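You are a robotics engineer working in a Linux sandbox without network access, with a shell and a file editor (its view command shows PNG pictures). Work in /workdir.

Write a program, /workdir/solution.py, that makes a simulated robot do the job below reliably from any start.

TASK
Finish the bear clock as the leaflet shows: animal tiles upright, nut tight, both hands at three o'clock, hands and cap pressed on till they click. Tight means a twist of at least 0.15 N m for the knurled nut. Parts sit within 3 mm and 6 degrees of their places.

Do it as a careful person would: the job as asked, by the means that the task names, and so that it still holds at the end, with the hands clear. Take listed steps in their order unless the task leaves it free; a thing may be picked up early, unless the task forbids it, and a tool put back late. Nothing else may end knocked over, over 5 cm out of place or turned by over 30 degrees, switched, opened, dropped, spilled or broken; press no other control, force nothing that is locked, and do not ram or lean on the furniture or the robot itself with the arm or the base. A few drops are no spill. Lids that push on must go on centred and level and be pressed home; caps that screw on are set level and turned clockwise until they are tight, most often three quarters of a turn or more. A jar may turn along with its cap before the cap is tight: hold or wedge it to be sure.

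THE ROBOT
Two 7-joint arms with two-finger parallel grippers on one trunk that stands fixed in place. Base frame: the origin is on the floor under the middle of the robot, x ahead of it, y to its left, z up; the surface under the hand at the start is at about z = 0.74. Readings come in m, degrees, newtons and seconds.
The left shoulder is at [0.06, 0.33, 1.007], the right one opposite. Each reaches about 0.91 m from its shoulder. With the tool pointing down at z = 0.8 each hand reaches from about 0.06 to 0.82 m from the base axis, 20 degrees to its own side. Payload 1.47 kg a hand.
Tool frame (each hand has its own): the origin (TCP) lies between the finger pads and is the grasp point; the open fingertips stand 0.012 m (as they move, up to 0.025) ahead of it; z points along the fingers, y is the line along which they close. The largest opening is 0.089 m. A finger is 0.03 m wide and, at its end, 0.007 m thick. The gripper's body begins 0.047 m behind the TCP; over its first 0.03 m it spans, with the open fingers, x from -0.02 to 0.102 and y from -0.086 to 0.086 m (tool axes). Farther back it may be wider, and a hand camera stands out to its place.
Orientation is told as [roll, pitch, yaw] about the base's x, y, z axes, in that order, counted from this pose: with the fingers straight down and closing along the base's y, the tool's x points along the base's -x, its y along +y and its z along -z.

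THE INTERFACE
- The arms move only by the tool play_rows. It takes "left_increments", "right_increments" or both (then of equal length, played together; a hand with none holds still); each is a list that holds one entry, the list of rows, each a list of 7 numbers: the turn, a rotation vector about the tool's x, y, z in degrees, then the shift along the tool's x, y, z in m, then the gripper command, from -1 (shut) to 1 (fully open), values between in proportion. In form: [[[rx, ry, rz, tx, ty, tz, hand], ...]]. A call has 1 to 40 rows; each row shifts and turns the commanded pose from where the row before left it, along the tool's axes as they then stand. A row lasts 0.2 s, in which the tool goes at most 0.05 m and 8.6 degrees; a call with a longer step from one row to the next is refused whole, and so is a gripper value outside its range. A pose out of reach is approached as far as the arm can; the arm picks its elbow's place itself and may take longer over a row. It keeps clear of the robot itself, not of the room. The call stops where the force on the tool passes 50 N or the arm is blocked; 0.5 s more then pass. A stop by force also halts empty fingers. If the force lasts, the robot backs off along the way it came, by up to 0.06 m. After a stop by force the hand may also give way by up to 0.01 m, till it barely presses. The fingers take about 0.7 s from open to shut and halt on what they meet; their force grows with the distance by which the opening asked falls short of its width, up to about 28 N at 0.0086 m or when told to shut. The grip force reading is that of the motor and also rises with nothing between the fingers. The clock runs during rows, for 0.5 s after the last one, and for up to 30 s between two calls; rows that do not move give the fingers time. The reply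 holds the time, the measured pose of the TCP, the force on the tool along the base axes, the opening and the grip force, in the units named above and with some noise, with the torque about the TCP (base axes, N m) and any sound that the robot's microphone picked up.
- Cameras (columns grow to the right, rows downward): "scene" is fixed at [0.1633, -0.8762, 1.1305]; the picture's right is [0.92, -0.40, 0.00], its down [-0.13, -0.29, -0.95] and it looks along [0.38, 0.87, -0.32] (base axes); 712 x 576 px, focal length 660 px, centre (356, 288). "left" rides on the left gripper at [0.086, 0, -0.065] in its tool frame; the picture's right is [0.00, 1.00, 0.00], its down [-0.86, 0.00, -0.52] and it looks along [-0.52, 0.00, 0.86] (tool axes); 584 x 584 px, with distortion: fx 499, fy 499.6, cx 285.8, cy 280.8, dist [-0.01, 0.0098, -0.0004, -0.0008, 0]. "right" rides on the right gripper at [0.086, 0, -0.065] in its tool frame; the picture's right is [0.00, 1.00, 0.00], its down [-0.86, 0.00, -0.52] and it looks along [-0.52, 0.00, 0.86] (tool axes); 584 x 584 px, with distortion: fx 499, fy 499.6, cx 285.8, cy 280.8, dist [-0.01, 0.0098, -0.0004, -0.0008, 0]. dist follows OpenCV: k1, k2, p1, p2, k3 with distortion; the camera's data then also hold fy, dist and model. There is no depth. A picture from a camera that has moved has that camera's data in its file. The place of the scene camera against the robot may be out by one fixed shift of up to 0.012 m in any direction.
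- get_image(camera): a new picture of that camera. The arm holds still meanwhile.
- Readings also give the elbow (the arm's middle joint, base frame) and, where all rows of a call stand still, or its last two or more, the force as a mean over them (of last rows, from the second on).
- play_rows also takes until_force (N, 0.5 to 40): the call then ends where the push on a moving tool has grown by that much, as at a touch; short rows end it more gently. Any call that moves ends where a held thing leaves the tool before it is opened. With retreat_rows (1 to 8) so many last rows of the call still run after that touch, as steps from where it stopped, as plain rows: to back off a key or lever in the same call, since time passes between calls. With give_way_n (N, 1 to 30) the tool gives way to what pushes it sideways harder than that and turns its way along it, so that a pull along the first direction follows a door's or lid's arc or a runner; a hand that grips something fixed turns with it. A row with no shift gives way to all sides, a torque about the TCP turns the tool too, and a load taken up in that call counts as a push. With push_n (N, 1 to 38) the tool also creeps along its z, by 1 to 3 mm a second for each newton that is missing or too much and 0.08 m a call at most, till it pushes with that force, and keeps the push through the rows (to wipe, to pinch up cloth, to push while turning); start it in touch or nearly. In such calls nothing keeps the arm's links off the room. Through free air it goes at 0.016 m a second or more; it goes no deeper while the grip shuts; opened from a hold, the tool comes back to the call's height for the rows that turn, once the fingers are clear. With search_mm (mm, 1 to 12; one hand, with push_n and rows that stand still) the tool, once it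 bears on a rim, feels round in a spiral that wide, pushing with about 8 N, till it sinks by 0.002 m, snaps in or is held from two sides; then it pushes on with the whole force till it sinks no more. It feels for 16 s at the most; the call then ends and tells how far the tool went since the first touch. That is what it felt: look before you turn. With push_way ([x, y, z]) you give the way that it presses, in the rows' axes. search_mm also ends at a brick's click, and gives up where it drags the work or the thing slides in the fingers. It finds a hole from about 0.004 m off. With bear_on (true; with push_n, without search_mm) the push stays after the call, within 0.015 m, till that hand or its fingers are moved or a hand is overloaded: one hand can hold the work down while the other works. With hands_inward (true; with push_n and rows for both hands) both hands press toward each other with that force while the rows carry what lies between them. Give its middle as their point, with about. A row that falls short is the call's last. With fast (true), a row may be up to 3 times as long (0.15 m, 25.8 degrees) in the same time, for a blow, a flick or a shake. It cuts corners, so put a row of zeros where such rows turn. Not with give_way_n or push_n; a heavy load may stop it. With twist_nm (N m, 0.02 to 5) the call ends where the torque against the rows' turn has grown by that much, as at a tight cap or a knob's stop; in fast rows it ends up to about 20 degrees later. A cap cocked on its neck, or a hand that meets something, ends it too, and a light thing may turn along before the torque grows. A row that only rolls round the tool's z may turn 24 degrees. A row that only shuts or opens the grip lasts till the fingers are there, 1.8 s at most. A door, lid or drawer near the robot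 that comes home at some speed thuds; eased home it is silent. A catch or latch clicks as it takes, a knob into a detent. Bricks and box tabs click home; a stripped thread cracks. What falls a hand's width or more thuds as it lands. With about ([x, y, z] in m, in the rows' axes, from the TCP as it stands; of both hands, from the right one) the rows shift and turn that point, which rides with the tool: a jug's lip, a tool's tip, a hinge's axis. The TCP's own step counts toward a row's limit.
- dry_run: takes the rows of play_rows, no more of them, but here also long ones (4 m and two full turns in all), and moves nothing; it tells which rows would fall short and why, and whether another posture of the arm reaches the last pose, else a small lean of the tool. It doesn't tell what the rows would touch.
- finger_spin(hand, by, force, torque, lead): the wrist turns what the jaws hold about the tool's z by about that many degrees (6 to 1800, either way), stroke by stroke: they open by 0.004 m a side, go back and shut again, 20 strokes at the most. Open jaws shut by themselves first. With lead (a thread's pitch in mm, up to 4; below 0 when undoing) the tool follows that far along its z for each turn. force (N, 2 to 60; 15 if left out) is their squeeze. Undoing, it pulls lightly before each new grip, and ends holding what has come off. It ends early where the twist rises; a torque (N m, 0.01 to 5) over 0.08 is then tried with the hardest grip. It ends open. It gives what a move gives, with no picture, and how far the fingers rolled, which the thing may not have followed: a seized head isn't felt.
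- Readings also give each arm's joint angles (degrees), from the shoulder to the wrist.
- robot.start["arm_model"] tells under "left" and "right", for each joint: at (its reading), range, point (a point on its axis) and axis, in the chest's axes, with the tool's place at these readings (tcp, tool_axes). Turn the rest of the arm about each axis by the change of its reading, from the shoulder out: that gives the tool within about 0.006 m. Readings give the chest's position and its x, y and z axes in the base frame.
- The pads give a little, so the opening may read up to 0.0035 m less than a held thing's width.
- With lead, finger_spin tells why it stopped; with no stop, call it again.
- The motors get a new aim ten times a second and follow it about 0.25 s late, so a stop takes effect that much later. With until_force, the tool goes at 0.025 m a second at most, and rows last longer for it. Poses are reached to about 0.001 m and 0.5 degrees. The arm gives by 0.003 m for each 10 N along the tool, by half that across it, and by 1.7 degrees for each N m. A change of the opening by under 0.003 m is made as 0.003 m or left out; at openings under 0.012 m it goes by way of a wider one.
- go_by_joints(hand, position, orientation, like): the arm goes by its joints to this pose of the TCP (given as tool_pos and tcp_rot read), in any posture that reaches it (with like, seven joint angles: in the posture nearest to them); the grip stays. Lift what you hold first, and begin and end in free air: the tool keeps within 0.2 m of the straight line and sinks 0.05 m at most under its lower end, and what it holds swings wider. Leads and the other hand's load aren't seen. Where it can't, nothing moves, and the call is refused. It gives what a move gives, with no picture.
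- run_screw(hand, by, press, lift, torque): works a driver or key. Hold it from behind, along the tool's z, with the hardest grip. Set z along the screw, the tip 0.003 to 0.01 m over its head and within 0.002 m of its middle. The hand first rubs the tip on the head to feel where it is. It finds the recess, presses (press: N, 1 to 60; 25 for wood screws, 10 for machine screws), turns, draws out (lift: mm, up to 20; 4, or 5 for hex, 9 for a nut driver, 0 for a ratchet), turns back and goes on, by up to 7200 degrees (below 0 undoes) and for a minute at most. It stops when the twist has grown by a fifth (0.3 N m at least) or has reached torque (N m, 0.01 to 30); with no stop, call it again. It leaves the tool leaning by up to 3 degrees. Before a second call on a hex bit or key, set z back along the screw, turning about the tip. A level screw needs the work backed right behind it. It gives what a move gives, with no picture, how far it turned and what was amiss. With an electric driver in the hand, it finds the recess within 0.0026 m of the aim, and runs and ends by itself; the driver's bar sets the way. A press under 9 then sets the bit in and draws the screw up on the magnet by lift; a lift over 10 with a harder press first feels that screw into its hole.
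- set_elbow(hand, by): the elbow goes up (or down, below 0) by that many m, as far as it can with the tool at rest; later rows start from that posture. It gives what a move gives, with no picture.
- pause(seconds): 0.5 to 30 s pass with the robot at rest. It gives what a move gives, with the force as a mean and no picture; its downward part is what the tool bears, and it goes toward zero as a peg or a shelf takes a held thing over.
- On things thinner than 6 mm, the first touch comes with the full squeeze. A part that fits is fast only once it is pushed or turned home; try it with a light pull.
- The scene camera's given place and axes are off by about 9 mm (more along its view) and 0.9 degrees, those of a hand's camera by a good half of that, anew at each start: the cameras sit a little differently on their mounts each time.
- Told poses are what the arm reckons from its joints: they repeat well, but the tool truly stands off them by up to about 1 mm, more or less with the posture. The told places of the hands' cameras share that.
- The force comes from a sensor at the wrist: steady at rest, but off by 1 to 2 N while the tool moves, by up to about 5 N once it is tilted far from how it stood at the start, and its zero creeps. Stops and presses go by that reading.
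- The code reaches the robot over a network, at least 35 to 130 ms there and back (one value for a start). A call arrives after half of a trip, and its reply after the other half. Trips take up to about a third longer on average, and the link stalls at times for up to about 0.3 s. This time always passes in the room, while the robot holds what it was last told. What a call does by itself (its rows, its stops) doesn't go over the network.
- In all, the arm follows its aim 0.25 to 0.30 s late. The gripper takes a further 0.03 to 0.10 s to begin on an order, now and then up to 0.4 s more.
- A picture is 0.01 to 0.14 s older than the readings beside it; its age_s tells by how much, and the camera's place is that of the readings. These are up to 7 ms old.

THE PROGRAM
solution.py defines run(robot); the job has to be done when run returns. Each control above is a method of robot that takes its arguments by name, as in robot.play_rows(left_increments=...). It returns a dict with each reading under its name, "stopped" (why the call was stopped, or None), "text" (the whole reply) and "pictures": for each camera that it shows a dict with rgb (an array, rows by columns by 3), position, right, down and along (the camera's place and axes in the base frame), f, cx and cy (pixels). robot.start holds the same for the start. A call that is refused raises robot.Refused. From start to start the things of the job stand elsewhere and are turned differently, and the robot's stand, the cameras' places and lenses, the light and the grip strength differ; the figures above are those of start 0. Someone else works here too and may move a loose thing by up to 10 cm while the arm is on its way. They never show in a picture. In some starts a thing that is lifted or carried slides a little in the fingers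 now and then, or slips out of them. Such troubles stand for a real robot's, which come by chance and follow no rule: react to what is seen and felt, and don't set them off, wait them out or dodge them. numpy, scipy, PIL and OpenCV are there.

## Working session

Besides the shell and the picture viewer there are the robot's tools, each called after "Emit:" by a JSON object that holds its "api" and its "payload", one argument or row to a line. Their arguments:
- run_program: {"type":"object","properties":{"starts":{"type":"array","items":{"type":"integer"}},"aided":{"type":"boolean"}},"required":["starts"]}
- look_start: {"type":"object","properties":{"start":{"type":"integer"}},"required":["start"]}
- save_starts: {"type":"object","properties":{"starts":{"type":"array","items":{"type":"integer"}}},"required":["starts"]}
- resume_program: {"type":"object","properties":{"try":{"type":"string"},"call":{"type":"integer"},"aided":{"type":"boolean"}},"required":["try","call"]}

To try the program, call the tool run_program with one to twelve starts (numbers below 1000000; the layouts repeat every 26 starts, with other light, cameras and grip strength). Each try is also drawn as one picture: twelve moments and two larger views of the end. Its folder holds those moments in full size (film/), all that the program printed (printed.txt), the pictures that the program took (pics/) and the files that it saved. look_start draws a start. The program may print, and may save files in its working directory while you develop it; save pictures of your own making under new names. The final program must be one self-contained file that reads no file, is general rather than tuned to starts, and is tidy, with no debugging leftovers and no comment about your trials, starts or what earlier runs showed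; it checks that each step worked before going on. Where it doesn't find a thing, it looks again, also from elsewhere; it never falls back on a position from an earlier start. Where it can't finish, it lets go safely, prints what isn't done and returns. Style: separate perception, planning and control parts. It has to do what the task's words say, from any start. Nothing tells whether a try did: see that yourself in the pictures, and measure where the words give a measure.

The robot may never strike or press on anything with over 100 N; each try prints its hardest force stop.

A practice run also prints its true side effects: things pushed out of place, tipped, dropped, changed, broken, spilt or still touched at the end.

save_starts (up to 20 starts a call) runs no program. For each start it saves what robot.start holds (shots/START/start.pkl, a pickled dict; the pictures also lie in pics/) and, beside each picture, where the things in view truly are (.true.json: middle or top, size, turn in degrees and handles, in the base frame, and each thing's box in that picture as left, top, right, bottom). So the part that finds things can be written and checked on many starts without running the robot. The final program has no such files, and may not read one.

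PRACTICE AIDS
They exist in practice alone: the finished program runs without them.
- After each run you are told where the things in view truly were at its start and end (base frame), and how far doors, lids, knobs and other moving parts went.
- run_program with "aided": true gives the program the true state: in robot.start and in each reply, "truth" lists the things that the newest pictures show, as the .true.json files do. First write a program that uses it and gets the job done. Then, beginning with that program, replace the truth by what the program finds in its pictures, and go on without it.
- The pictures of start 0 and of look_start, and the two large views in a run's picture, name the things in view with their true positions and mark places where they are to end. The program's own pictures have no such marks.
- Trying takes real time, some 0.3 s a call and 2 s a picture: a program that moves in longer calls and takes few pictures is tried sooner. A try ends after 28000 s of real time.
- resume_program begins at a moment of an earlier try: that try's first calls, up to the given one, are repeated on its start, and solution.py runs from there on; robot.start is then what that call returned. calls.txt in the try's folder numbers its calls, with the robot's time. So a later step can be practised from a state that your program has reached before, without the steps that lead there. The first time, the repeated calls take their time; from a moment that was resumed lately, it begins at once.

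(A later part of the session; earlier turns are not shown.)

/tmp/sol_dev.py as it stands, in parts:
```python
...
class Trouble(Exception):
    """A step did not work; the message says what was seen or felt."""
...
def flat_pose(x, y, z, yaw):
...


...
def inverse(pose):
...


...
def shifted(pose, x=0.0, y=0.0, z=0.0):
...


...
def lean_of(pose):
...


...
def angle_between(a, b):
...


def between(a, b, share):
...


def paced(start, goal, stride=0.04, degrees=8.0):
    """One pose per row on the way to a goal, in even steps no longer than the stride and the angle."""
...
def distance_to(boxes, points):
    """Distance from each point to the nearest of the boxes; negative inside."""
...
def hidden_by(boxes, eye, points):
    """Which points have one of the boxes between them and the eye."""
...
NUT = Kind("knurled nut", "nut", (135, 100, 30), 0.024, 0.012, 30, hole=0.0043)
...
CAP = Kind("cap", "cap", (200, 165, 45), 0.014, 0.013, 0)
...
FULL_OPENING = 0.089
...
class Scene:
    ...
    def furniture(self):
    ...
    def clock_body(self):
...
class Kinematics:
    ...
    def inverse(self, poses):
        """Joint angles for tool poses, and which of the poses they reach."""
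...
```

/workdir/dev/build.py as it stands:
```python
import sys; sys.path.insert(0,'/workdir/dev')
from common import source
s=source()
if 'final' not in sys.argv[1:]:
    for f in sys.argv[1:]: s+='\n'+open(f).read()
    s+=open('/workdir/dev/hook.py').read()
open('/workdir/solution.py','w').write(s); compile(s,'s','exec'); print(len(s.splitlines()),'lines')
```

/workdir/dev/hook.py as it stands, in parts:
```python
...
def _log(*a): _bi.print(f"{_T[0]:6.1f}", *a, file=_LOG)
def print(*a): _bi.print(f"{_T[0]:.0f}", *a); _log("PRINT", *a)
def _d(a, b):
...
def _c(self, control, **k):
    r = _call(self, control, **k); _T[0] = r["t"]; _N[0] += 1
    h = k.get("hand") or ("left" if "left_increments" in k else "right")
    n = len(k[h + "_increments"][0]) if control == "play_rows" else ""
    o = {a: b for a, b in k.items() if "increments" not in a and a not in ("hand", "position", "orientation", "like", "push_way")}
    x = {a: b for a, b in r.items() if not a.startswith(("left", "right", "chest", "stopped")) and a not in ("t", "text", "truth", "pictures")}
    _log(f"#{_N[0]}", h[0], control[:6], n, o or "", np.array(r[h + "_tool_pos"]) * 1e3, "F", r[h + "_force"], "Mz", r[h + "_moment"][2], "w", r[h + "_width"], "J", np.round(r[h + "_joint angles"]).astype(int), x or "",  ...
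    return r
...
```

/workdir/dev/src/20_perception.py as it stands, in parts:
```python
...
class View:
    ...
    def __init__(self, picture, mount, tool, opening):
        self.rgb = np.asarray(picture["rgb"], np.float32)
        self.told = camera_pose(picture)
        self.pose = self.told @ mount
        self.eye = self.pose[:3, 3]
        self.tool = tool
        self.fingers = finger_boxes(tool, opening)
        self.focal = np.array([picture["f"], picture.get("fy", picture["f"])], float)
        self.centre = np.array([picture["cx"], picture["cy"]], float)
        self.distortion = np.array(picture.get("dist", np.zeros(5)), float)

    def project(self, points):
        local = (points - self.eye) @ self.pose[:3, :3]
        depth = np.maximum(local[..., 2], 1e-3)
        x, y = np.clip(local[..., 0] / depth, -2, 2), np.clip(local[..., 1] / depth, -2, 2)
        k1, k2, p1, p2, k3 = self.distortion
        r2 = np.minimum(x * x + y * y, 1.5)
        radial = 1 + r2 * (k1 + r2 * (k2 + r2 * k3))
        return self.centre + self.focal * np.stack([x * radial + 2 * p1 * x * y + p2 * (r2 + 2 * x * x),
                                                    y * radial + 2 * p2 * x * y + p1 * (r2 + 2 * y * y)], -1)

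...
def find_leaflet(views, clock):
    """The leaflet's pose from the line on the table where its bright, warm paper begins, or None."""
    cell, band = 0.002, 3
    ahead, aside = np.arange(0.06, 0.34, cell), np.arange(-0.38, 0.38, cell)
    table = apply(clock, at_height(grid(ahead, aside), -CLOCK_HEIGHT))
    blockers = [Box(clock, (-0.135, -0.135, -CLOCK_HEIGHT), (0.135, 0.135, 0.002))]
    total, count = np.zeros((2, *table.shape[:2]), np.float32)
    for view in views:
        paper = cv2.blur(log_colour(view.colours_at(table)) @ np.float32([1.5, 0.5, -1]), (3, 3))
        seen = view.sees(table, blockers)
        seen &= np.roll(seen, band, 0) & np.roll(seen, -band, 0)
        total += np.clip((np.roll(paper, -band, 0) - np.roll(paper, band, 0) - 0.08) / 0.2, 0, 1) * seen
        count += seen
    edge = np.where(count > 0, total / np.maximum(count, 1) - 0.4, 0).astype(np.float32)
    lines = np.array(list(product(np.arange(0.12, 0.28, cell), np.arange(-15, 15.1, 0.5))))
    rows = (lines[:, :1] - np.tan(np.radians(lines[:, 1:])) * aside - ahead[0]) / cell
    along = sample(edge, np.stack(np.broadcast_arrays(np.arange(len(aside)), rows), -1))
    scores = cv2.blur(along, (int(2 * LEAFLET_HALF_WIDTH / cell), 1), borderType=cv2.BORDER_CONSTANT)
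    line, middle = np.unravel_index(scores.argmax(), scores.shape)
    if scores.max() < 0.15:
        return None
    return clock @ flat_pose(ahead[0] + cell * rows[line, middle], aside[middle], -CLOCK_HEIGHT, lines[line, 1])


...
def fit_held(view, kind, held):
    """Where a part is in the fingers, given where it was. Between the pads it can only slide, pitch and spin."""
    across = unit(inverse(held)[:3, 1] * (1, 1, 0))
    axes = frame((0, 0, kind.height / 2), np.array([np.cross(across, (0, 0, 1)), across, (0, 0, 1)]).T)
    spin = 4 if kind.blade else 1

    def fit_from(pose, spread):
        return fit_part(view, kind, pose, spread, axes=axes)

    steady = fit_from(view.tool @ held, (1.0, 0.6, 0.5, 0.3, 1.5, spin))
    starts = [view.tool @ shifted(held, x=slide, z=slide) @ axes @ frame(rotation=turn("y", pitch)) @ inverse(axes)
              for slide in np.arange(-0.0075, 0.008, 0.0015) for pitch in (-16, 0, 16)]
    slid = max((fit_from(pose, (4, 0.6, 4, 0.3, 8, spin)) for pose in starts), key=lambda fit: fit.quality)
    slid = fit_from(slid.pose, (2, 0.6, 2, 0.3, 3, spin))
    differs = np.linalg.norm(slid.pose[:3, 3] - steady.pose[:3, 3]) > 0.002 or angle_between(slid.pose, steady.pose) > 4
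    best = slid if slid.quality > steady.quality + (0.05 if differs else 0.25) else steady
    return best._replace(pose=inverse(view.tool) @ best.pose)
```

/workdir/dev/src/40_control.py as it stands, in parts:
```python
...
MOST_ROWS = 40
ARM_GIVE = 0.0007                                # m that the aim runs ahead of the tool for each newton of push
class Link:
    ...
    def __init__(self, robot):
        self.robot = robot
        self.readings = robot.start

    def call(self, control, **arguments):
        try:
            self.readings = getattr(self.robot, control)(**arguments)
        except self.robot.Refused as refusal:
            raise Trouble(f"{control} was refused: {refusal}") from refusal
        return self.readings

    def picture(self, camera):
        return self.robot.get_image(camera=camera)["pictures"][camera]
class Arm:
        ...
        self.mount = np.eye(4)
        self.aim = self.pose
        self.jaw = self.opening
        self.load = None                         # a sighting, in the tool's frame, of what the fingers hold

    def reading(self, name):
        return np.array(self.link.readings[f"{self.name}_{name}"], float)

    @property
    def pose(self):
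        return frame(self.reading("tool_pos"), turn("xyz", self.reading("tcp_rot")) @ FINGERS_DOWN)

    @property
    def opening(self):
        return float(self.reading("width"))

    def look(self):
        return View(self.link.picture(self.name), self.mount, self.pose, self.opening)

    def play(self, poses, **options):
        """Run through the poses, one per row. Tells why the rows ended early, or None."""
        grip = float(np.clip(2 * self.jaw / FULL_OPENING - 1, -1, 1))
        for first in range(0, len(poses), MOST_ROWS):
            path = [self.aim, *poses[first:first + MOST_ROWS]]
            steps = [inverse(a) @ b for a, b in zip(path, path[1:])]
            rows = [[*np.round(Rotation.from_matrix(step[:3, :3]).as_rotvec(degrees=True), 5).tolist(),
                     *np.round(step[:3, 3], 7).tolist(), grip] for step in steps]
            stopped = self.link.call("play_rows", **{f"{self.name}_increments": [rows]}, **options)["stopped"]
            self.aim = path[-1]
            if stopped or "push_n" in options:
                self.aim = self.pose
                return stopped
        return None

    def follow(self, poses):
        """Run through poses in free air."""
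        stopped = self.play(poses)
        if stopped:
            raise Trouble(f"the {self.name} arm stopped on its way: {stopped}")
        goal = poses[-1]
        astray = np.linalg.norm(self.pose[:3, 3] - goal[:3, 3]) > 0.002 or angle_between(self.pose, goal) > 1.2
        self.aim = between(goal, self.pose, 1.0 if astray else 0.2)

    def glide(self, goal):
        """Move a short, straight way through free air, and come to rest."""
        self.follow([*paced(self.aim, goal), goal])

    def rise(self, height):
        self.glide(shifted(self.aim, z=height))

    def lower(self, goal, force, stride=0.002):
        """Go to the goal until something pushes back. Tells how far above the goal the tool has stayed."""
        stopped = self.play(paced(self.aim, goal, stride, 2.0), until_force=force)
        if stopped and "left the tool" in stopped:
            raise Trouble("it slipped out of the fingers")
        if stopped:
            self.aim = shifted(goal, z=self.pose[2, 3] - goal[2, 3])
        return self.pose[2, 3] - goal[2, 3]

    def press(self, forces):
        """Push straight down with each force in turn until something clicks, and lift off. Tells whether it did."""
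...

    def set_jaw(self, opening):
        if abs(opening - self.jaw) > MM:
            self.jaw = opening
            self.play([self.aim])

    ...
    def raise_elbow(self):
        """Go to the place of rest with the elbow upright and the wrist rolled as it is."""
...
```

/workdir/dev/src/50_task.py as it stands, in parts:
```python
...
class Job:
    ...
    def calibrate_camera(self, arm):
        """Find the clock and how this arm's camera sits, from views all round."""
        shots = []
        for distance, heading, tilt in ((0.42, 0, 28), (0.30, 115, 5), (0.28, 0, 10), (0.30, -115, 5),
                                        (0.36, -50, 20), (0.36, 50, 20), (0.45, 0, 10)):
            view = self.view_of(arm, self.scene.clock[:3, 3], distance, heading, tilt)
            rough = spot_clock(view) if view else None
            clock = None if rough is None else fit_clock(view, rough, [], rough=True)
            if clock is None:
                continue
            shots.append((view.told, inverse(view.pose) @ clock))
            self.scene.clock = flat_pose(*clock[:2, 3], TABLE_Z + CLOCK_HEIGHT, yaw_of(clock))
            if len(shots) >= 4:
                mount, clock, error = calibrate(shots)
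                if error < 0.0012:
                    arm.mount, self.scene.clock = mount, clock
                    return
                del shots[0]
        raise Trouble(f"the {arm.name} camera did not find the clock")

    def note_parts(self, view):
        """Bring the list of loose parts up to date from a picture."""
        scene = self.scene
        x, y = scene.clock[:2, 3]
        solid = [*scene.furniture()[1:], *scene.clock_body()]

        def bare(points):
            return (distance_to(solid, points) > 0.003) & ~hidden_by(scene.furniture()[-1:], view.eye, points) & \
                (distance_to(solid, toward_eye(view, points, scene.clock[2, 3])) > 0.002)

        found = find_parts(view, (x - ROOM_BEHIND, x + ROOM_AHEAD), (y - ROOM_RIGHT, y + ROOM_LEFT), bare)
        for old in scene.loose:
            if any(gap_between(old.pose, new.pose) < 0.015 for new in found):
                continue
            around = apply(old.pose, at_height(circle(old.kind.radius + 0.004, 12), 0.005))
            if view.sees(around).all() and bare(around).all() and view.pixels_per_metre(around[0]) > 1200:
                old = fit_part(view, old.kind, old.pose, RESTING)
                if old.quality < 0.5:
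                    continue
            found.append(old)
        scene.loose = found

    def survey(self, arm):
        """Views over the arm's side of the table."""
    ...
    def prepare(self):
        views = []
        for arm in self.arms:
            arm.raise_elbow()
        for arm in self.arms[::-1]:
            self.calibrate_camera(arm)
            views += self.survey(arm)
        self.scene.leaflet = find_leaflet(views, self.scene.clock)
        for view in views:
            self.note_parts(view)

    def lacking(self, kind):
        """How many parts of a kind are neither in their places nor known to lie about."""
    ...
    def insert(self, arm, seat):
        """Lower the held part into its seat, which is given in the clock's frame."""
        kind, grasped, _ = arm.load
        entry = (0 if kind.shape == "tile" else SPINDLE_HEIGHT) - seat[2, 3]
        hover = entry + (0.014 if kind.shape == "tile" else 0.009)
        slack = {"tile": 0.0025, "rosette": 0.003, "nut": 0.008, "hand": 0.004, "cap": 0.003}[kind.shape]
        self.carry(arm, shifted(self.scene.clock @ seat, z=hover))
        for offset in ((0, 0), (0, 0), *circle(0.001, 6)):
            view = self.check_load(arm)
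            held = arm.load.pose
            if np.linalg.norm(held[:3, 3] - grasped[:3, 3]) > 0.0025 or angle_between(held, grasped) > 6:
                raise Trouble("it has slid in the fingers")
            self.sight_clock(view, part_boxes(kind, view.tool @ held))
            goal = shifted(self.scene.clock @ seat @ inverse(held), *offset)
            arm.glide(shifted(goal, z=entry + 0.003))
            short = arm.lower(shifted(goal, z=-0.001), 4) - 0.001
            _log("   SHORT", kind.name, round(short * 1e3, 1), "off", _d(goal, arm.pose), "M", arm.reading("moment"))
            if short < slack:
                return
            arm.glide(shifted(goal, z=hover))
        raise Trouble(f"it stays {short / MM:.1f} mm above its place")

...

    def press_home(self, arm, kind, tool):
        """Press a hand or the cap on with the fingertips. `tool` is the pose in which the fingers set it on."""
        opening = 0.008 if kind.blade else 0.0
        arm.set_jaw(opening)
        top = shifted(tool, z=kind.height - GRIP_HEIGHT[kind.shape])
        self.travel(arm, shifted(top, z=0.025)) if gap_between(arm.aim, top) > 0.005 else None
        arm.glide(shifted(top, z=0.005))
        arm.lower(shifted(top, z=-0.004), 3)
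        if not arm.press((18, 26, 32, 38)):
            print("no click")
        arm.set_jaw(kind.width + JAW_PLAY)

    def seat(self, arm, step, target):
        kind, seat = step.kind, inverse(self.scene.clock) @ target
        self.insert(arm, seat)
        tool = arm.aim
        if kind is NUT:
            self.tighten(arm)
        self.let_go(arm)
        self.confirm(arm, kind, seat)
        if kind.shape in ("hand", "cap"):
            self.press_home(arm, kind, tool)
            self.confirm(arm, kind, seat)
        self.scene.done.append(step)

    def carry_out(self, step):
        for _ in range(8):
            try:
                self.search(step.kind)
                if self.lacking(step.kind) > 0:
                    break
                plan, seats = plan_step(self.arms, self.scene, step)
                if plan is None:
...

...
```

```bash
cd /workdir; python - <<'EOF'
import re
def sub(path, old, new, count=1):
    s=open(path).read(); assert old in s, (path, old); open(path,'w').write(s.replace(old,new,count))
P='dev/src/20_perception.py'; C='dev/src/40_control.py'; T='dev/src/50_task.py'
sub(P,'''        self.pose = self.told @ mount
        self.eye = self.pose[:3, 3]
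        self.tool = tool
''','''        self.pose = self.told @ mount
        self.tool = tool
''')
sub(P,'''    def project(self, points):
''','''    @property
    def eye(self):
        return self.pose[:3, 3]

    def project(self, points):
''')
sub(P,'''clock @ flat_pose(ahead[0] + cell * rows[line, middle], aside''','''clock @ flat_pose(ahead[0] + cell * (rows[line, middle] - 1), aside''')
sub(P,'''    spin = 4 if kind.blade else 1
''','''    spin = {"hand": 4, "nut": 8}.get(kind.shape, 1)
''')
sub(C,'''        self.readings = robot.start

''','''        self.readings = robot.start
        self.clicks = 0                          # how many have been heard

''')
sub(C,'''from refusal
        return self.readings
''','''from refusal
        self.clicks += any(sound in str(self.readings.get("heard")) for sound in ("snap", "click"))
        return self.readings
''')
s=open(C).read()
a=s.index('    def play(self'); b=s.index('    def set_jaw')
s=s[:a]+'''    def play(self, poses, **options):
        """Run through the poses, one per row. Tells why the rows ended early, or None."""
        grip = float(np.clip(2 * self.jaw / FULL_OPENING - 1, -1, 1))
        for first in range(0, len(poses), MOST_ROWS):
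            path = [self.aim, *poses[first:first + MOST_ROWS]]
            steps = [inverse(a) @ b for a, b in zip(path, path[1:])]
            rows = [[*np.round(Rotation.from_matrix(step[:3, :3]).as_rotvec(degrees=True), 5).tolist(),
                     *np.round(step[:3, 3], 7).tolist(), grip] for step in steps]
            stopped = self.link.call("play_rows", **{f"{self.name}_increments": [rows]}, **options)["stopped"]
            self.aim = self.pose if stopped else path[-1]
            if stopped and "left the tool" in stopped and self.load:
                raise Trouble("it slipped out of the fingers")
            if stopped:
                return stopped
        return None

    def follow(self, poses):
        """Run through poses in free air."""
        goal = poses[-1]
        stopped = self.play(poses)
        if stopped and "left the tool" in stopped:                       # empty fingers have lifted off something
            stopped = self.play([*paced(self.aim, goal), goal])
        if stopped:
            raise Trouble(f"the {self.name} arm stopped on its way: {stopped}")
        astray = np.linalg.norm(self.pose[:3, 3] - goal[:3, 3]) > 0.002 or angle_between(self.pose, goal) > 1.2
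        self.aim = between(goal, self.pose, 1.0 if astray else 0.2)

    def glide(self, goal):
        """Move a short, straight way through free air, and come to rest."""
        self.follow([*paced(self.aim, goal), goal])

    def rise(self, height):
        self.glide(shifted(self.aim, z=height))

    def lower(self, goal, force, stride=0.002):
        """Go to the goal until something pushes back. Tells how far above the goal the tool has stayed."""
        if self.play(paced(self.aim, goal, stride, 2.0), until_force=force):
            self.aim = shifted(goal, z=self.pose[2, 3] - goal[2, 3])
        return self.pose[2, 3] - goal[2, 3]

    def push(self, force, **options):
        """Push straight down."""
        self.play([self.aim] * 5, push_n=force, push_way=(-self.aim[2, :3]).tolist(), **options)
        self.aim = shifted(self.pose, z=-ARM_GIVE * force)

'''+s[b:]
open(C,'w').write(s)

sub(T,'''        """Find the clock and how this arm's camera sits, from views all round."""
        shots = []
''','''        """Find the clock and how this arm's camera sits, from views all round. Returns these views."""
        views, shots = [], []
''')
sub(T,'''            shots.append((view.told, inverse(view.pose) @ clock))
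''','''            views.append(view)
            shots.append((view.told, inverse(view.pose) @ clock))
''')
sub(T,'''                    arm.mount, self.scene.clock = mount, clock
                    return
''','''                    arm.mount, self.scene.clock = mount, clock
                    for view in views:
                        view.pose = view.told @ mount
                    return views
''')
sub(T,'''        views = []
        for arm in self.arms:
            arm.raise_elbow()
        for arm in self.arms[::-1]:
            self.calibrate_camera(arm)
            views += self.survey(arm)
        self.scene.leaflet = find_leaflet(views, self.scene.clock)
        for view in views:
''','''        of_clock, of_table = [], []
        for arm in self.arms:
            arm.raise_elbow()
        for arm in self.arms[::-1]:
            of_clock += self.calibrate_camera(arm)
            of_table += self.survey(arm)
        self.scene.leaflet = find_leaflet(of_clock + of_table, self.scene.clock)
        for view in of_table:
''')
sub(T,'''        solid = [*scene.furniture()[1:], *scene.clock_body()]

        def bare(points):
            return (distance_to(solid, points) > 0.003) & ~hidden_by(scene.furniture()[-1:], view.eye, points) & \\
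''','''        leaflet = scene.furniture()[-1:] if scene.leaflet is not None else []
        solid = [*scene.furniture()[1:-1], *leaflet, *scene.clock_body()]

        def bare(points):
            return (distance_to(solid, points) > 0.003) & ~hidden_by(leaflet, view.eye, points) & \\
''')
sub(T,'''            if np.linalg.norm(held[:3, 3] - grasped[:3, 3]) > 0.0025 or angle_between(held, grasped) > 6:
''','''            turned = lean_of(inverse(grasped) @ held) if kind in (NUT, CAP) else angle_between(held, grasped)
            if np.linalg.norm(held[:3, 3] - grasped[:3, 3]) > 0.0025 or turned > 6:
''')
sub(T,'''            if short < slack:
                return
            arm.glide(shifted(goal, z=hover))
''','''            for _ in range(0 if kind.shape == "tile" else 3):
                if short > slack:
                    arm.push(6, search_mm=2)
                    short = arm.pose[2, 3] - goal[2, 3]
                    _log("   FELT", kind.name, round(short * 1e3, 1), "off", _d(goal, arm.pose), self.link.readings["text"][-1:])
            if short < slack:
                arm.play([shifted(arm.pose, z=0.0005)]) if arm.aim[2, 3] < arm.pose[2, 3] - 0.002 else None
                return
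            arm.glide(shifted(goal, z=hover))
''')
sub(T,'''        if not arm.press((18, 26, 32, 38)):
            print("no click")
        arm.set_jaw''','''        for force in (18, 26, 32, 38):
            arm.push(force)
            if self.link.clicks > clicks:
                break
        else:
            print("no click")
        arm.glide(shifted(top, z=0.025))
        arm.set_jaw''')
sub(T,'def press_home(self, arm, kind, tool):','def press_home(self, arm, kind, tool, clicks):')
sub(T,'self.press_home(arm, kind, tool)','self.press_home(arm, kind, tool, clicks)')
sub(T,'''        self.insert(arm, seat)
        tool = arm.aim
''','''        clicks = self.link.clicks
        self.insert(arm, seat)
        tool = arm.aim
''')
sub(T,'''                if self.lacking(step.kind) > 0:
                    break
                plan, seats''','''                plan, seats''')
EOF
cat > dev/x3.py <<'EOF'
LEAFLET_STEPS = LEAFLET_STEPS[-3:]
EOF
sed -i 's/(r\["stopped"\] or "")\[:150\]/(r["stopped"] or "")[:300]/; s/"TOUCH")\[:110\])/"TOUCH")[:200], ("|" + r["text"][:400].replace("\\n", " ") if "search_mm" in k else ""))/' dev/hook.py
python dev/build.py dev/x3.py
```

```text
1679 lines
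```

Emit:
{"api": "run_program", "payload": {
  "starts": [0,2,3,4,6,7]
}}

```text
start 0: the program ran to its end; ended at 188 s after 112 calls; force stops 0; side effects: none; picture: runs/016_start0/film.png
truly, at the start (base frame, m): cow hour tile middle [0.575, 0.173, 0.747], turned -2.0 degrees; flower tile middle [0.457, -0.069, 0.747], turned -120.0 degrees; flower tile middle [0.442, 0.177, 0.747], turned -118.0 degrees; hen hour tile middle [0.509, -0.258, 0.747], turned -179.0 degrees; flower tile middle [0.508, 0.255, 0.747], turned -86.0 degrees; piglet hour tile middle [0.565, -0.209, 0.747], turned -86.0 degrees; flower tile middle [0.643, 0.35, 0.747], turned -49.0 degrees; flower tile middle [0.622, -0.205, 0.747], turned 162.0 degrees; panda hour tile middle [0.712, 0.205, 0.747], turned -118.0 degrees; flower tile middle [0.681, -0.184, 0.747], turned -75.0 degrees; flower tile middle [0.631, 0.239, 0.747], turned -101.0 degrees; flower tile middle [0.79, -0.303, 0.747], turned -151.0 degrees; rosette middle [0.409, 0.305, 0.744], turned 23.0 degrees; knurled nut middle [0.694, 0.402, 0.746], turned -102.0 degrees; short clock hand middle [0.547, -0.392, 0.745], turned 119.0 degrees; long clock hand middle [0.568, -0.333, 0.745], turned 83.0 degrees
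truly, at the end (base frame, m): cow hour tile middle [0.575, 0.173, 0.747], turned -2.0 degrees; flower tile middle [0.457, -0.069, 0.747], turned -120.0 degrees; flower tile middle [0.442, 0.177, 0.747], turned -118.0 degrees; hen hour tile middle [0.509, -0.258, 0.747], turned -179.0 degrees; flower tile middle [0.508, 0.255, 0.747], turned -86.0 degrees; piglet hour tile middle [0.565, -0.209, 0.747], turned -86.0 degrees; flower tile middle [0.643, 0.35, 0.747], turned -49.0 degrees; flower tile middle [0.622, -0.205, 0.747], turned 162.0 degrees; panda hour tile middle [0.712, 0.205, 0.747], turned -118.0 degrees; flower tile middle [0.681, -0.184, 0.747], turned -75.0 degrees; flower tile middle [0.631, 0.239, 0.747], turned -101.0 degrees; flower tile middle [0.79, -0.303, 0.747], turned -151.0 degrees; rosette middle [0.409, 0.305, 0.744], turned 23.0 degrees; knurled nut middle [0.694, 0.402, 0.746], turned -102.0 degrees; short clock hand middle [0.633, -0.013, 0.797], turned -90.0 degrees; long clock hand middle [0.666, 0.007, 0.808], turned -92.0 degrees
sim time 187.6 calls 112

start 2: the program ran to its end; ended at 192 s after 123 calls; force stops 0; side effects: none; picture: runs/016_start2/film.png
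truly, at the start (base frame, m): cow hour tile middle [0.53, 0.294, 0.747], turned 18.0 degrees; flower tile middle [0.444, -0.191, 0.747], turned 18.0 degrees; flower tile middle [0.442, 0.325, 0.747], turned 88.0 degrees; hen hour tile middle [0.566, -0.14, 0.747], turned -123.0 degrees; flower tile middle [0.73, 0.313, 0.747], turned -104.0 degrees; piglet hour tile middle [0.633, -0.119, 0.747], turned -75.0 degrees; flower tile middle [0.659, 0.253, 0.747], turned -25.0 degrees; flower tile middle [0.565, -0.219, 0.747], turned 68.0 degrees; panda hour tile middle [0.6, 0.268, 0.747], turned 132.0 degrees; flower tile middle [0.698, -0.12, 0.747], turned -117.0 degrees; flower tile middle [0.659, 0.314, 0.747], turned -100.0 degrees; flower tile middle [0.665, -0.22, 0.747], turned -122.0 degrees; rosette middle [0.641, 0.395, 0.744], turned 48.0 degrees; knurled nut middle [0.68, 0.482, 0.746], turned -145.0 degrees; short clock hand middle [0.489, -0.261, 0.745], turned -137.0 degrees; long clock hand middle [0.828, -0.256, 0.745], turned -55.0 degrees
truly, at the end (base frame, m): cow hour tile middle [0.53, 0.294, 0.747], turned 18.0 degrees; flower tile middle [0.444, -0.191, 0.747], turned 18.0 degrees; flower tile middle [0.442, 0.325, 0.747], turned 88.0 degrees; hen hour tile middle [0.566, -0.14, 0.747], turned -123.0 degrees; flower tile middle [0.73, 0.313, 0.747], turned -104.0 degrees; piglet hour tile middle [0.633, -0.119, 0.747], turned -75.0 degrees; flower tile middle [0.659, 0.253, 0.747], turned -25.0 degrees; flower tile middle [0.565, -0.219, 0.747], turned 68.0 degrees; panda hour tile middle [0.6, 0.268, 0.747], turned 132.0 degrees; flower tile middle [0.698, -0.12, 0.747], turned -117.0 degrees; flower tile middle [0.659, 0.314, 0.747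], turned -100.0 degrees; flower tile middle [0.665, -0.22, 0.747], turned -122.0 degrees; rosette middle [0.641, 0.395, 0.744], turned 48.0 degrees; knurled nut middle [0.68, 0.482, 0.746], turned -145.0 degrees; short clock hand middle [0.633, 0.037, 0.797], turned -91.0 degrees; long clock hand middle [0.666, 0.058, 0.808], turned -91.0 degrees
sim time 191.6 calls 123

start 3: the program ran to its end; ended at 160 s after 101 calls; force stops 0; side effects: none; picture: runs/016_start3/film.png
truly, at the start (base frame, m): cow hour tile middle [0.502, 0.13, 0.747], turned -157.0 degrees; flower tile middle [0.503, -0.276, 0.747], turned 141.0 degrees; flower tile middle [0.372, 0.091, 0.747], turned 180.0 degrees; hen hour tile middle [0.575, -0.352, 0.747], turned 163.0 degrees; flower tile middle [0.668, 0.137, 0.747], turned -8.0 degrees; piglet hour tile middle [0.644, -0.217, 0.747], turned -172.0 degrees; flower tile middle [0.564, 0.136, 0.747], turned -153.0 degrees; flower tile middle [0.621, -0.288, 0.747], turned -79.0 degrees; panda hour tile middle [0.728, 0.172, 0.747], turned 101.0 degrees; flower tile middle [0.804, -0.242, 0.747], turned -41.0 degrees; flower tile middle [0.762, 0.253, 0.747], turned -67.0 degrees; flower tile middle [0.709, -0.249, 0.747], turned -97.0 degrees; rosette middle [0.627, 0.398, 0.744], turned -64.0 degrees; knurled nut middle [0.579, 0.269, 0.746], turned 91.0 degrees; short clock hand middle [0.437, -0.374, 0.745], turned -61.0 degrees; long clock hand middle [0.678, -0.486, 0.745], turned 156.0 degrees
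truly, at the end (base frame, m): cow hour tile middle [0.502, 0.13, 0.747], turned -157.0 degrees; flower tile middle [0.503, -0.276, 0.747], turned 141.0 degrees; flower tile middle [0.372, 0.091, 0.747], turned 180.0 degrees; hen hour tile middle [0.575, -0.352, 0.747], turned 163.0 degrees; flower tile middle [0.668, 0.137, 0.747], turned -8.0 degrees; piglet hour tile middle [0.644, -0.217, 0.747], turned -172.0 degrees; flower tile middle [0.564, 0.136, 0.747], turned -153.0 degrees; flower tile middle [0.621, -0.288, 0.747], turned -79.0 degrees; panda hour tile middle [0.728, 0.172, 0.747], turned 101.0 degrees; flower tile middle [0.804, -0.242, 0.747], turned -41.0 degrees; flower tile middle [0.762, 0.253, 0.747], turned -67.0 degrees; flower tile middle [0.709, -0.249, 0.747], turned -97.0 degrees; rosette middle [0.627, 0.398, 0.744], turned -64.0 degrees; knurled nut middle [0.579, 0.269, 0.746], turned 91.0 degrees; short clock hand middle [0.633, -0.063, 0.797], turned -89.0 degrees; long clock hand middle [0.666, -0.042, 0.808], turned -90.0 degrees
sim time 160.1 calls 101

start 4: the program ran to its end; ended at 178 s after 113 calls; force stops 0; side effects: none; picture: runs/016_start4/film.png
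truly, at the start (base frame, m): cow hour tile middle [0.494, 0.197, 0.747], turned 29.0 degrees; flower tile middle [0.468, 0.006, 0.747], turned 80.0 degrees; flower tile middle [0.564, 0.308, 0.747], turned -80.0 degrees; hen hour tile middle [0.463, -0.097, 0.747], turned 112.0 degrees; flower tile middle [0.63, 0.29, 0.747], turned 69.0 degrees; piglet hour tile middle [0.646, -0.084, 0.747], turned -80.0 degrees; flower tile middle [0.639, 0.387, 0.747], turned 86.0 degrees; flower tile middle [0.575, -0.13, 0.747], turned -14.0 degrees; panda hour tile middle [0.756, 0.331, 0.747], turned -67.0 degrees; flower tile middle [0.841, -0.117, 0.747], turned -7.0 degrees; flower tile middle [0.838, 0.462, 0.747], turned 67.0 degrees; flower tile middle [0.717, -0.128, 0.747], turned -92.0 degrees; rosette middle [0.823, 0.304, 0.744], turned -73.0 degrees; knurled nut middle [0.77, 0.386, 0.746], turned -155.0 degrees; short clock hand middle [0.531, -0.175, 0.745], turned -9.0 degrees; long clock hand middle [0.745, -0.284, 0.745], turned -161.0 degrees
truly, at the end (base frame, m): cow hour tile middle [0.494, 0.197, 0.747], turned 29.0 degrees; flower tile middle [0.468, 0.006, 0.747], turned 80.0 degrees; flower tile middle [0.564, 0.308, 0.747], turned -80.0 degrees; hen hour tile middle [0.463, -0.097, 0.747], turned 112.0 degrees; flower tile middle [0.63, 0.29, 0.747], turned 69.0 degrees; piglet hour tile middle [0.646, -0.084, 0.747], turned -80.0 degrees; flower tile middle [0.639, 0.387, 0.747], turned 86.0 degrees; flower tile middle [0.575, -0.13, 0.747], turned -14.0 degrees; panda hour tile middle [0.756, 0.331, 0.747], turned -67.0 degrees; flower tile middle [0.841, -0.117, 0.747], turned -7.0 degrees; flower tile middle [0.838, 0.462, 0.747],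 turned 67.0 degrees; flower tile middle [0.717, -0.128, 0.747], turned -92.0 degrees; rosette middle [0.823, 0.304, 0.744], turned -73.0 degrees; knurled nut middle [0.77, 0.386, 0.746], turned -155.0 degrees; short clock hand middle [0.683, 0.087, 0.797], turned -90.0 degrees; long clock hand middle [0.716, 0.108, 0.808], turned -91.0 degrees
sim time 177.8 calls 113

start 6: the program ran to its end; ended at 221 s after 128 calls; force stops 0; side effects: none; picture: runs/016_start6/film.png
truly, at the start (base frame, m): cow hour tile middle [0.503, 0.215, 0.747], turned 5.0 degrees; flower tile middle [0.656, -0.063, 0.747], turned 121.0 degrees; flower tile middle [0.597, 0.421, 0.747], turned 88.0 degrees; hen hour tile middle [0.548, -0.103, 0.747], turned 148.0 degrees; flower tile middle [0.668, 0.295, 0.747], turned 28.0 degrees; piglet hour tile middle [0.715, -0.084, 0.747], turned -147.0 degrees; flower tile middle [0.57, 0.345, 0.747], turned 35.0 degrees; flower tile middle [0.585, -0.18, 0.747], turned -50.0 degrees; panda hour tile middle [0.802, 0.298, 0.747], turned -67.0 degrees; flower tile middle [0.802, -0.112, 0.747], turned -40.0 degrees; flower tile middle [0.741, 0.309, 0.747], turned -81.0 degrees; flower tile middle [0.641, -0.15, 0.747], turned -102.0 degrees; rosette middle [0.679, 0.378, 0.744], turned 120.0 degrees; knurled nut middle [0.652, 0.523, 0.746], turned 166.0 degrees; short clock hand middle [0.635, -0.245, 0.745], turned 99.0 degrees; long clock hand middle [0.719, -0.165, 0.745], turned -12.0 degrees
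truly, at the end (base frame, m): cow hour tile middle [0.503, 0.215, 0.747], turned 5.0 degrees; flower tile middle [0.656, -0.063, 0.747], turned 121.0 degrees; flower tile middle [0.597, 0.421, 0.747], turned 88.0 degrees; hen hour tile middle [0.548, -0.103, 0.747], turned 148.0 degrees; flower tile middle [0.668, 0.295, 0.747], turned 28.0 degrees; piglet hour tile middle [0.715, -0.084, 0.747], turned -147.0 degrees; flower tile middle [0.57, 0.345, 0.747], turned 35.0 degrees; flower tile middle [0.585, -0.18, 0.747], turned -50.0 degrees; panda hour tile middle [0.802, 0.298, 0.747], turned -67.0 degrees; flower tile middle [0.802, -0.112, 0.747], turned -40.0 degrees; flower tile middle [0.741, 0.309, 0.747], turned -81.0 degrees; flower tile middle [0.641, -0.15, 0.747], turned -102.0 degrees; rosette middle [0.679, 0.378, 0.744], turned 120.0 degrees; knurled nut middle [0.652, 0.523, 0.746], turned 166.0 degrees; short clock hand middle [0.683, 0.087, 0.797], turned -89.0 degrees; long clock hand middle [0.715, 0.108, 0.808], turned -89.0 degrees
sim time 221.2 calls 128

start 7: the program ran to its end; ended at 201 s after 124 calls; force stops 0; side effects: none; picture: runs/016_start7/film.png
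truly, at the start (base frame, m): cow hour tile middle [0.512, 0.069, 0.747], turned -120.0 degrees; flower tile middle [0.512, -0.163, 0.747], turned -171.0 degrees; flower tile middle [0.575, 0.24, 0.747], turned -27.0 degrees; hen hour tile middle [0.531, -0.258, 0.747], turned -86.0 degrees; flower tile middle [0.653, 0.136, 0.747], turned -63.0 degrees; piglet hour tile middle [0.659, -0.212, 0.747], turned -66.0 degrees; flower tile middle [0.559, 0.166, 0.747], turned -111.0 degrees; flower tile middle [0.681, -0.308, 0.747], turned -55.0 degrees; panda hour tile middle [0.735, 0.132, 0.747], turned -118.0 degrees; flower tile middle [0.738, -0.229, 0.747], turned 60.0 degrees; flower tile middle [0.839, 0.21, 0.747], turned -165.0 degrees; flower tile middle [0.794, -0.245, 0.747], turned -28.0 degrees; rosette middle [0.586, 0.409, 0.744], turned -136.0 degrees; knurled nut middle [0.727, 0.406, 0.746], turned 24.0 degrees; short clock hand middle [0.475, -0.431, 0.745], turned -69.0 degrees; long clock hand middle [0.622, -0.402, 0.745], turned 133.0 degrees
truly, at the end (base frame, m): cow hour tile middle [0.512, 0.069, 0.747], turned -120.0 degrees; flower tile middle [0.512, -0.163, 0.747], turned -171.0 degrees; flower tile middle [0.575, 0.24, 0.747], turned -27.0 degrees; hen hour tile middle [0.531, -0.258, 0.747], turned -86.0 degrees; flower tile middle [0.653, 0.136, 0.747], turned -63.0 degrees; piglet hour tile middle [0.659, -0.212, 0.747], turned -66.0 degrees; flower tile middle [0.559, 0.166, 0.747], turned -111.0 degrees; flower tile middle [0.681, -0.308, 0.747], turned -55.0 degrees; panda hour tile middle [0.735, 0.132, 0.747], turned -118.0 degrees; flower tile middle [0.738, -0.229, 0.747], turned 60.0 degrees; flower tile middle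 [0.839, 0.21, 0.747], turned -165.0 degrees; flower tile middle [0.794, -0.245, 0.747], turned -28.0 degrees; rosette middle [0.586, 0.409, 0.744], turned -136.0 degrees; knurled nut middle [0.727, 0.406, 0.746], turned 24.0 degrees; short clock hand middle [0.683, -0.063, 0.797], turned -90.0 degrees; long clock hand middle [0.716, -0.043, 0.808], turned -91.0 degrees
104 long hand: the fingers closed to 0 mm
sim time 201.0 calls 124
```

```bash
cd /workdir; for r in runs/016*; do echo $r; grep -h "SHORT\|FELT\|SEATED\|snap\|search_mm\|left the tool\|PRINT" $r/log.txt | sed 's/ J \[[^]]*\]//' | cut -c1-330; done | head -120
```

```text
runs/016_start0
  81.0    SHORT short hand 1.0 off [-0.1   0.39 -0.98  0.14 -0.12 -0.18] M [-0.1  -0.03 -0.01]
  83.4    SEATED short hand [-0.    0.3   1.18 -0.33  0.05  0.01] 0.87
  90.8 #50 r play_r 5 {'push_n': 26} [634.2   7.3 826.2] F [-11.4, -9.2, 26.7] Mz 0.05 w 0.0094 {'heard': 'snap'}  
  91.9 #51 r play_r 3  [631.    6.7 848.5] F [0.2, -0.1, -0.5] Mz -0.01 w 0.0079  stopped in row 3 (right hand): the held thing left the tool; the commanded pose is now the measured one 
  94.1    SEATED short hand [ 0.13  0.    0.12 -0.25  0.01 -0.09] 0.86
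 114.9    SHORT long hand 1.0 off [-0.12 -0.28 -0.95  0.2   0.15  0.14] M [-0.02  0.    0.01]
 117.3    SEATED long hand [-0.67  0.41  1.27 -0.    0.    0.51] 0.53
 123.1 #71 r play_r 5 {'push_n': 18} [632.5   8.3 836.8] F [-6.9, -4.1, 16.9] Mz -0.02 w 0.0076 {'heard': 'snap'}  
 125.3    SEATED long hand [ 0.1  -0.02  0.27 -0.28 -0.17 -1.74] 0.79
 170.4    SHORT cap 0.9 off [-0.3  -0.54 -0.92 -0.    0.12  0.22] M [-0.02 -0.02  0.  ]
 172.8    SEATED cap [-0.1   0.16  1.53  0.05 -0.14 -0.7 ] 0.97
 179.0 #105 r play_r 5 {'push_n': 18} [634.2   8.6 848.6] F [-5.4, -3.4, 16.7] Mz 0.0 w 0.0 {'heard': 'snap'}  
 181.6    SEATED cap [ 0.1   0.14  0.39  0.11 -0.03 -0.25] 0.97
runs/016_start2
  75.8    SHORT short hand 1.4 off [ 0.06  0.34 -1.39 -0.07 -0.1   0.  ] M [-0.01  0.05  0.  ]
  78.8    SEATED short hand [ 0.2   0.31  0.84 -0.14 -0.12 -0.49] 0.86
  85.8 #51 r play_r 5 {'push_n': 26} [635.   58.8 826.7] F [-9.7, -8.7, 25.8] Mz 0.03 w 0.0095 {'heard': 'snap'}  
  88.0    SEATED short hand [ 0.31  0.04 -0.13  0.21  0.01 -0.57] 0.83
 129.4    SHORT long hand 1.6 off [ 0.56  0.25 -1.56 -0.03 -0.29 -0.01] M [0.   0.03 0.  ]
 131.6    SEATED long hand [-0.22 -0.02  1.24 -0.03  2.32 -0.5 ] 0.96
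 136.9 #84 l play_r 5 {'push_n': 18} [631.5  57.4 836.8] F [-7.3, 3.7, 17.4] Mz 0.01 w 0.0084 {'heard': 'snap'}  
 139.0    SEATED long hand [ 0.04 -0.02  0.2  -0.06  0.08 -0.69] 0.89
 176.4    SHORT cap 0.9 off [-0.25 -0.18 -0.94  0.09  0.34 -0.05] M [-0.01  0.03 -0.01]
 177.4 #110 l play_r 1  [632.3  58.1 839.8] F [0.5, 0.1, -0.2] Mz -0.01 w 0.0252 {'heard': 'snap'}  
 178.6    SEATED cap [ 0.16 -0.33  1.26 -0.17  0.04  0.26] 0.95
 186.3    SEATED cap [ 0.18 -0.51  1.52 -0.08  0.05 -1.71] 0.97
runs/016_start3
  76.1    SHORT short hand 9.7 off [ 0.16  0.16 -9.74 -0.17 -0.19  0.15] M [0.   0.   0.01]
  81.7 #43 r play_r 5 {'push_n': 6, 'search_mm': 2} [632.9 -40.9 821. ] F [0.0, -0.5, 1.0] Mz 0.01 w 0.016 {'the right tool went since the first touch': [-0.0005, 0.0017, -0.0092]} stopped in row 5 (right hand): it sank and bears again, or is held from two sides; the commanded pose is now the measured one |t: 81.7 left_tool_pos:
  81.7    FELT short hand 0.2 off [-1.57  0.17 -0.25  0.13 -0.09  0.05] e
  84.7    SEATED short hand [-1.3  -0.23 -0.38  0.05  0.52  0.75] 0.91
  91.9 #52 r play_r 5 {'push_n': 26} [633.7 -40.9 826.8] F [-11.9, -7.1, 26.1] Mz 0.04 w 0.0097 {'heard': 'snap'}  
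  92.9 #53 r play_r 3  [631.2 -40.8 852. ] F [0.0, 0.0, -1.1] Mz 0.0 w 0.008  stopped in row 3 (right hand): the held thing left the tool; the commanded pose is now the measured one 
  95.1    SEATED short hand [-1.23  0.07 -1.28 -0.14  0.48  0.75] 0.83
 112.6    SHORT long hand 1.0 off [-0.5   0.18 -1.01  0.08 -0.09 -0.14] M [ 0.04 -0.02  0.02]
 114.8    SEATED long hand [-0.6   0.03  1.01 -0.3   1.48 -0.31] 0.8
 120.3 #73 r play_r 5 {'push_n': 18} [631.7 -42.1 837.4] F [-8.2, -3.9, 17.7] Mz 0.0 w 0.0084 {'heard': 'snap'}  
 122.5    SEATED long hand [-0.35 -0.02 -0.29 -0.12  0.23 -0.17] 0.84
 142.9    SHORT cap 1.1 off [-0.16 -0.46 -1.09 -0.    0.22 -0.07] M [-0.03 -0.03 -0.01]
 145.2    SEATED cap [-0.27  0.57  1.65  0.08  0.01 -1.21] 0.98
 151.0 #94 l play_r 5 {'push_n': 18} [634.  -42.4 849.6] F [-6.7, 5.0, 18.1] Mz -0.02 w 0.0 {'heard': 'snap'}  
 153.2    SEATED cap [-0.13  0.34  0.64  0.01  0.04  0.21] 0.97
runs/016_start4
  76.1    SHORT short hand 1.5 off [-0.53 -0.03 -1.45  0.01  0.05 -0.09] M [ 0.04  0.07 -0.01]
  79.0    SEATED short hand [-0.48 -0.26  0.61  0.1   0.2   0.15] 0.92
  86.2 #50 l play_r 5 {'push_n': 26} [683.8 107.3 826.7] F [-12.2, 4.3, 25.1] Mz -0.03 w 0.0096 {'heard': 'snap'}  
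  87.1 #51 l play_r 3  [680.4 108.4 848. ] F [-0.8, -0.2, 0.0] Mz 0.0 w 0.0079  stopped in row 2 (left hand): the held thing left the tool; the commanded pose is now the measured one 
  89.0    SEATED short hand [-0.65  0.05 -0.58  0.02  0.16  0.18] 0.9
 133.5    SHORT long hand 0.8 off [ 0.15  0.3  -0.85 -0.02  0.15  0.09] M [ 0.08 -0.12 -0.01]
 135.7    SEATED long hand [-0.36 -0.06  1.38 -0.04  2.37 -1.01] 0.9
 141.2 #84 l play_r 5 {'push_n': 18} [683.1 107.4 837.1] F [-8.3, 2.6, 16.9] Mz 0.01 w 0.0083 {'heard': 'snap'}  
 143.4    SEATED long hand [-0.01 -0.06  0.26  0.03  0.07 -0.52] 0.88
 161.4    SHORT cap 1.1 off [ 0.27  0.79 -1.13  0.09  0.13 -0.11] M [ 0.03 -0.13  0.  ]
 164.3    SEATED cap [-0.05  0.37  1.52  0.08 -0.18  0.38] 0.98
 169.6 #106 l play_r 5 {'push_n': 18} [684.9 107.7 848.8] F [-6.2, 1.8, 17.4] Mz -0.01 w 0.0 {'heard': 'snap'}  
 172.0    SEATED cap [ 0.1   0.19  0.53  0.04 -0.1   1.06] 1.0
runs/016_start6
 102.9    SHORT short hand 10.0 off [ 0.3   0.06 -9.96  0.15  0.09  0.06] M [0.   0.11 0.02]
 113.0 #56 l play_r 5 {'push_n': 6, 'search_mm': 2} [682.8 110.1 820.6] F [-0.2, -0.3, 1.3] Mz 0.02 w 0.0158 {'the left tool went since the first touch': [-0.0004, 0.0019, -0.0094]} stopped in row 5 (left hand): it sank and bears again, or is held from two sides; the commanded pose is now the measured one |t: 113.0 left_tool_pos
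 113.0    FELT short hand 0.4 off [-1.64  0.47 -0.37  0.15  0.49  0.06] e
 116.2    SEATED short hand [-1.35  0.11 -0.21  0.18  0.46  0.72] 0.91
 123.5 #65 l play_r 5 {'push_n': 26} [684.1 109.5 827.1] F [-11.6, 5.6, 26.4] Mz -0.02 w 0.0099 {'heard': 'snap'}  
 124.6 #66 l play_r 3  [681.4 110.4 850.1] F [0.8, 0.1, -0.3] Mz 0.01 w 0.0079  stopped in row 3 (left hand): the held thing left the tool; the commanded pose is now the measured one 
 126.9    SEATED short hand [-1.06  0.04 -1.14  0.13  0.5   0.73] 0.86
 170.1    SHORT long hand 1.3 off [ 0.31 -0.08 -1.32  0.01  0.1   0.09] M [0.02 0.07 0.01]
 172.5    SEATED long hand [-0.49 -0.02  1.14  0.    2.03  0.27] 0.89
 179.7 #99 l play_r 5 {'push_n': 26} [682.4 107.8 837.5] F [-14.3, 4.7, 25.6] Mz 0.03 w 0.0089 {'heard': 'snap'}  
 182.2    SEATED long hand [-0.26 -0.04 -0.16 -0.24  0.21  0.58] 0.86
 202.8    SHORT cap 1.1 off [-0.14  0.24 -1.12 -0.09  0.14  0.1 ] M [-0.03  0.06  0.  ]
 205.9    SEATED cap [ 0.06  0.35  1.57 -0.    0.29  2.2 ] 0.93
 212.1 #121 l play_r 5 {'push_n': 18} [684.4 108.7 849.1] F [-7.2, 2.2, 18.3] Mz 0.0 w 0.0 {'heard': 'snap'}  
 214.4    SEATED cap [-0.05  0.17  0.44  0.    0.14  0.91] 0.97
runs/016_start7
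  78.3    SHORT short hand 9.9 off [ 0.36 -1.07 -9.87 -0.15 -0.26 -0.09] M [ 0.02 -0.06  0.01]
  85.3 #43 r play_r 5 {'push_n': 6, 'search_mm': 2} [683.4 -42.8 820.4] F [-0.8, 0.5, 0.9] Mz 0.01 w 0.016 {'the right tool went since the first touch': [-0.0009, 0.0004, -0.0093]} stopped in row 5 (right hand): it sank and bears again, or is held from two sides; the commanded pose is now the measured one |t: 85.3 left_tool_pos:
  85.3    FELT short hand 0.6 off [-0.25 -0.24 -0.57  0.05 -0.15  0.31] e
  88.3    SEATED short hand [-0.53  0.14  0.77 -0.03  0.23 -0.11] 0.93
  95.4 #52 r play_r 5 {'push_n': 26} [684.4 -42.4 825.5] F [-1.3, -0.3, 1.5] Mz 0.01 w 0.0083 {'heard': 'snap'} stopped in row 5 (right hand): the held thing left the tool; the commanded pose is now the measured one 
  97.6    SEATED short hand [-0.56  0.04 -0.52 -0.05  0.31 -0.16] 0.89
 104.0 PRINT long hand: the fingers closed to 0 mm
 133.2    SHORT long hand 1.4 off [-0.24 -0.18 -1.4   0.2   0.04  0.06] M [ 0.04 -0.04  0.01]
 135.4    SEATED long hand [-0.24  0.49  1.09  0.05  1.29 -1.65] 0.83
 141.0 #82 r play_r 5 {'push_n': 18} [682.8 -42.4 836. ] F [-9.4, -3.9, 17.3] Mz -0.01 w 0.0088 {'heard': 'snap'}  
 141.9 #83 r play_r 3  [682.6 -42.4 862.1] F [-0.5, -0.2, -0.3] Mz 0.0 w 0.008  stopped in row 3 (right hand): the held thing left the tool; the commanded pose is now the measured one 
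 144.0    SEATED long hand [ 0.28 -0.15  0.69  0.33 -0.62 -1.7 ] 0.86
 184.2    SHORT cap 0.8 off [-0.5   0.49 -0.8  -0.21  0.04 -0.02] M [ 0.05 -0.04  0.01]
 186.4    SEATED cap [ 0.    0.57  1.93  0.05  0.04 -0.45] 1.0
 192.3 #117 r play_r 5 {'push_n': 18} [684.7 -43.2 847.6] F [-6.9, -3.8, 16.8] Mz 0.03 w 0.0 {'heard': 'snap'}  
 194.4    SEATED cap [-0.16  0.23  0.66  0.11 -0.07 -0.26] 1.0
```

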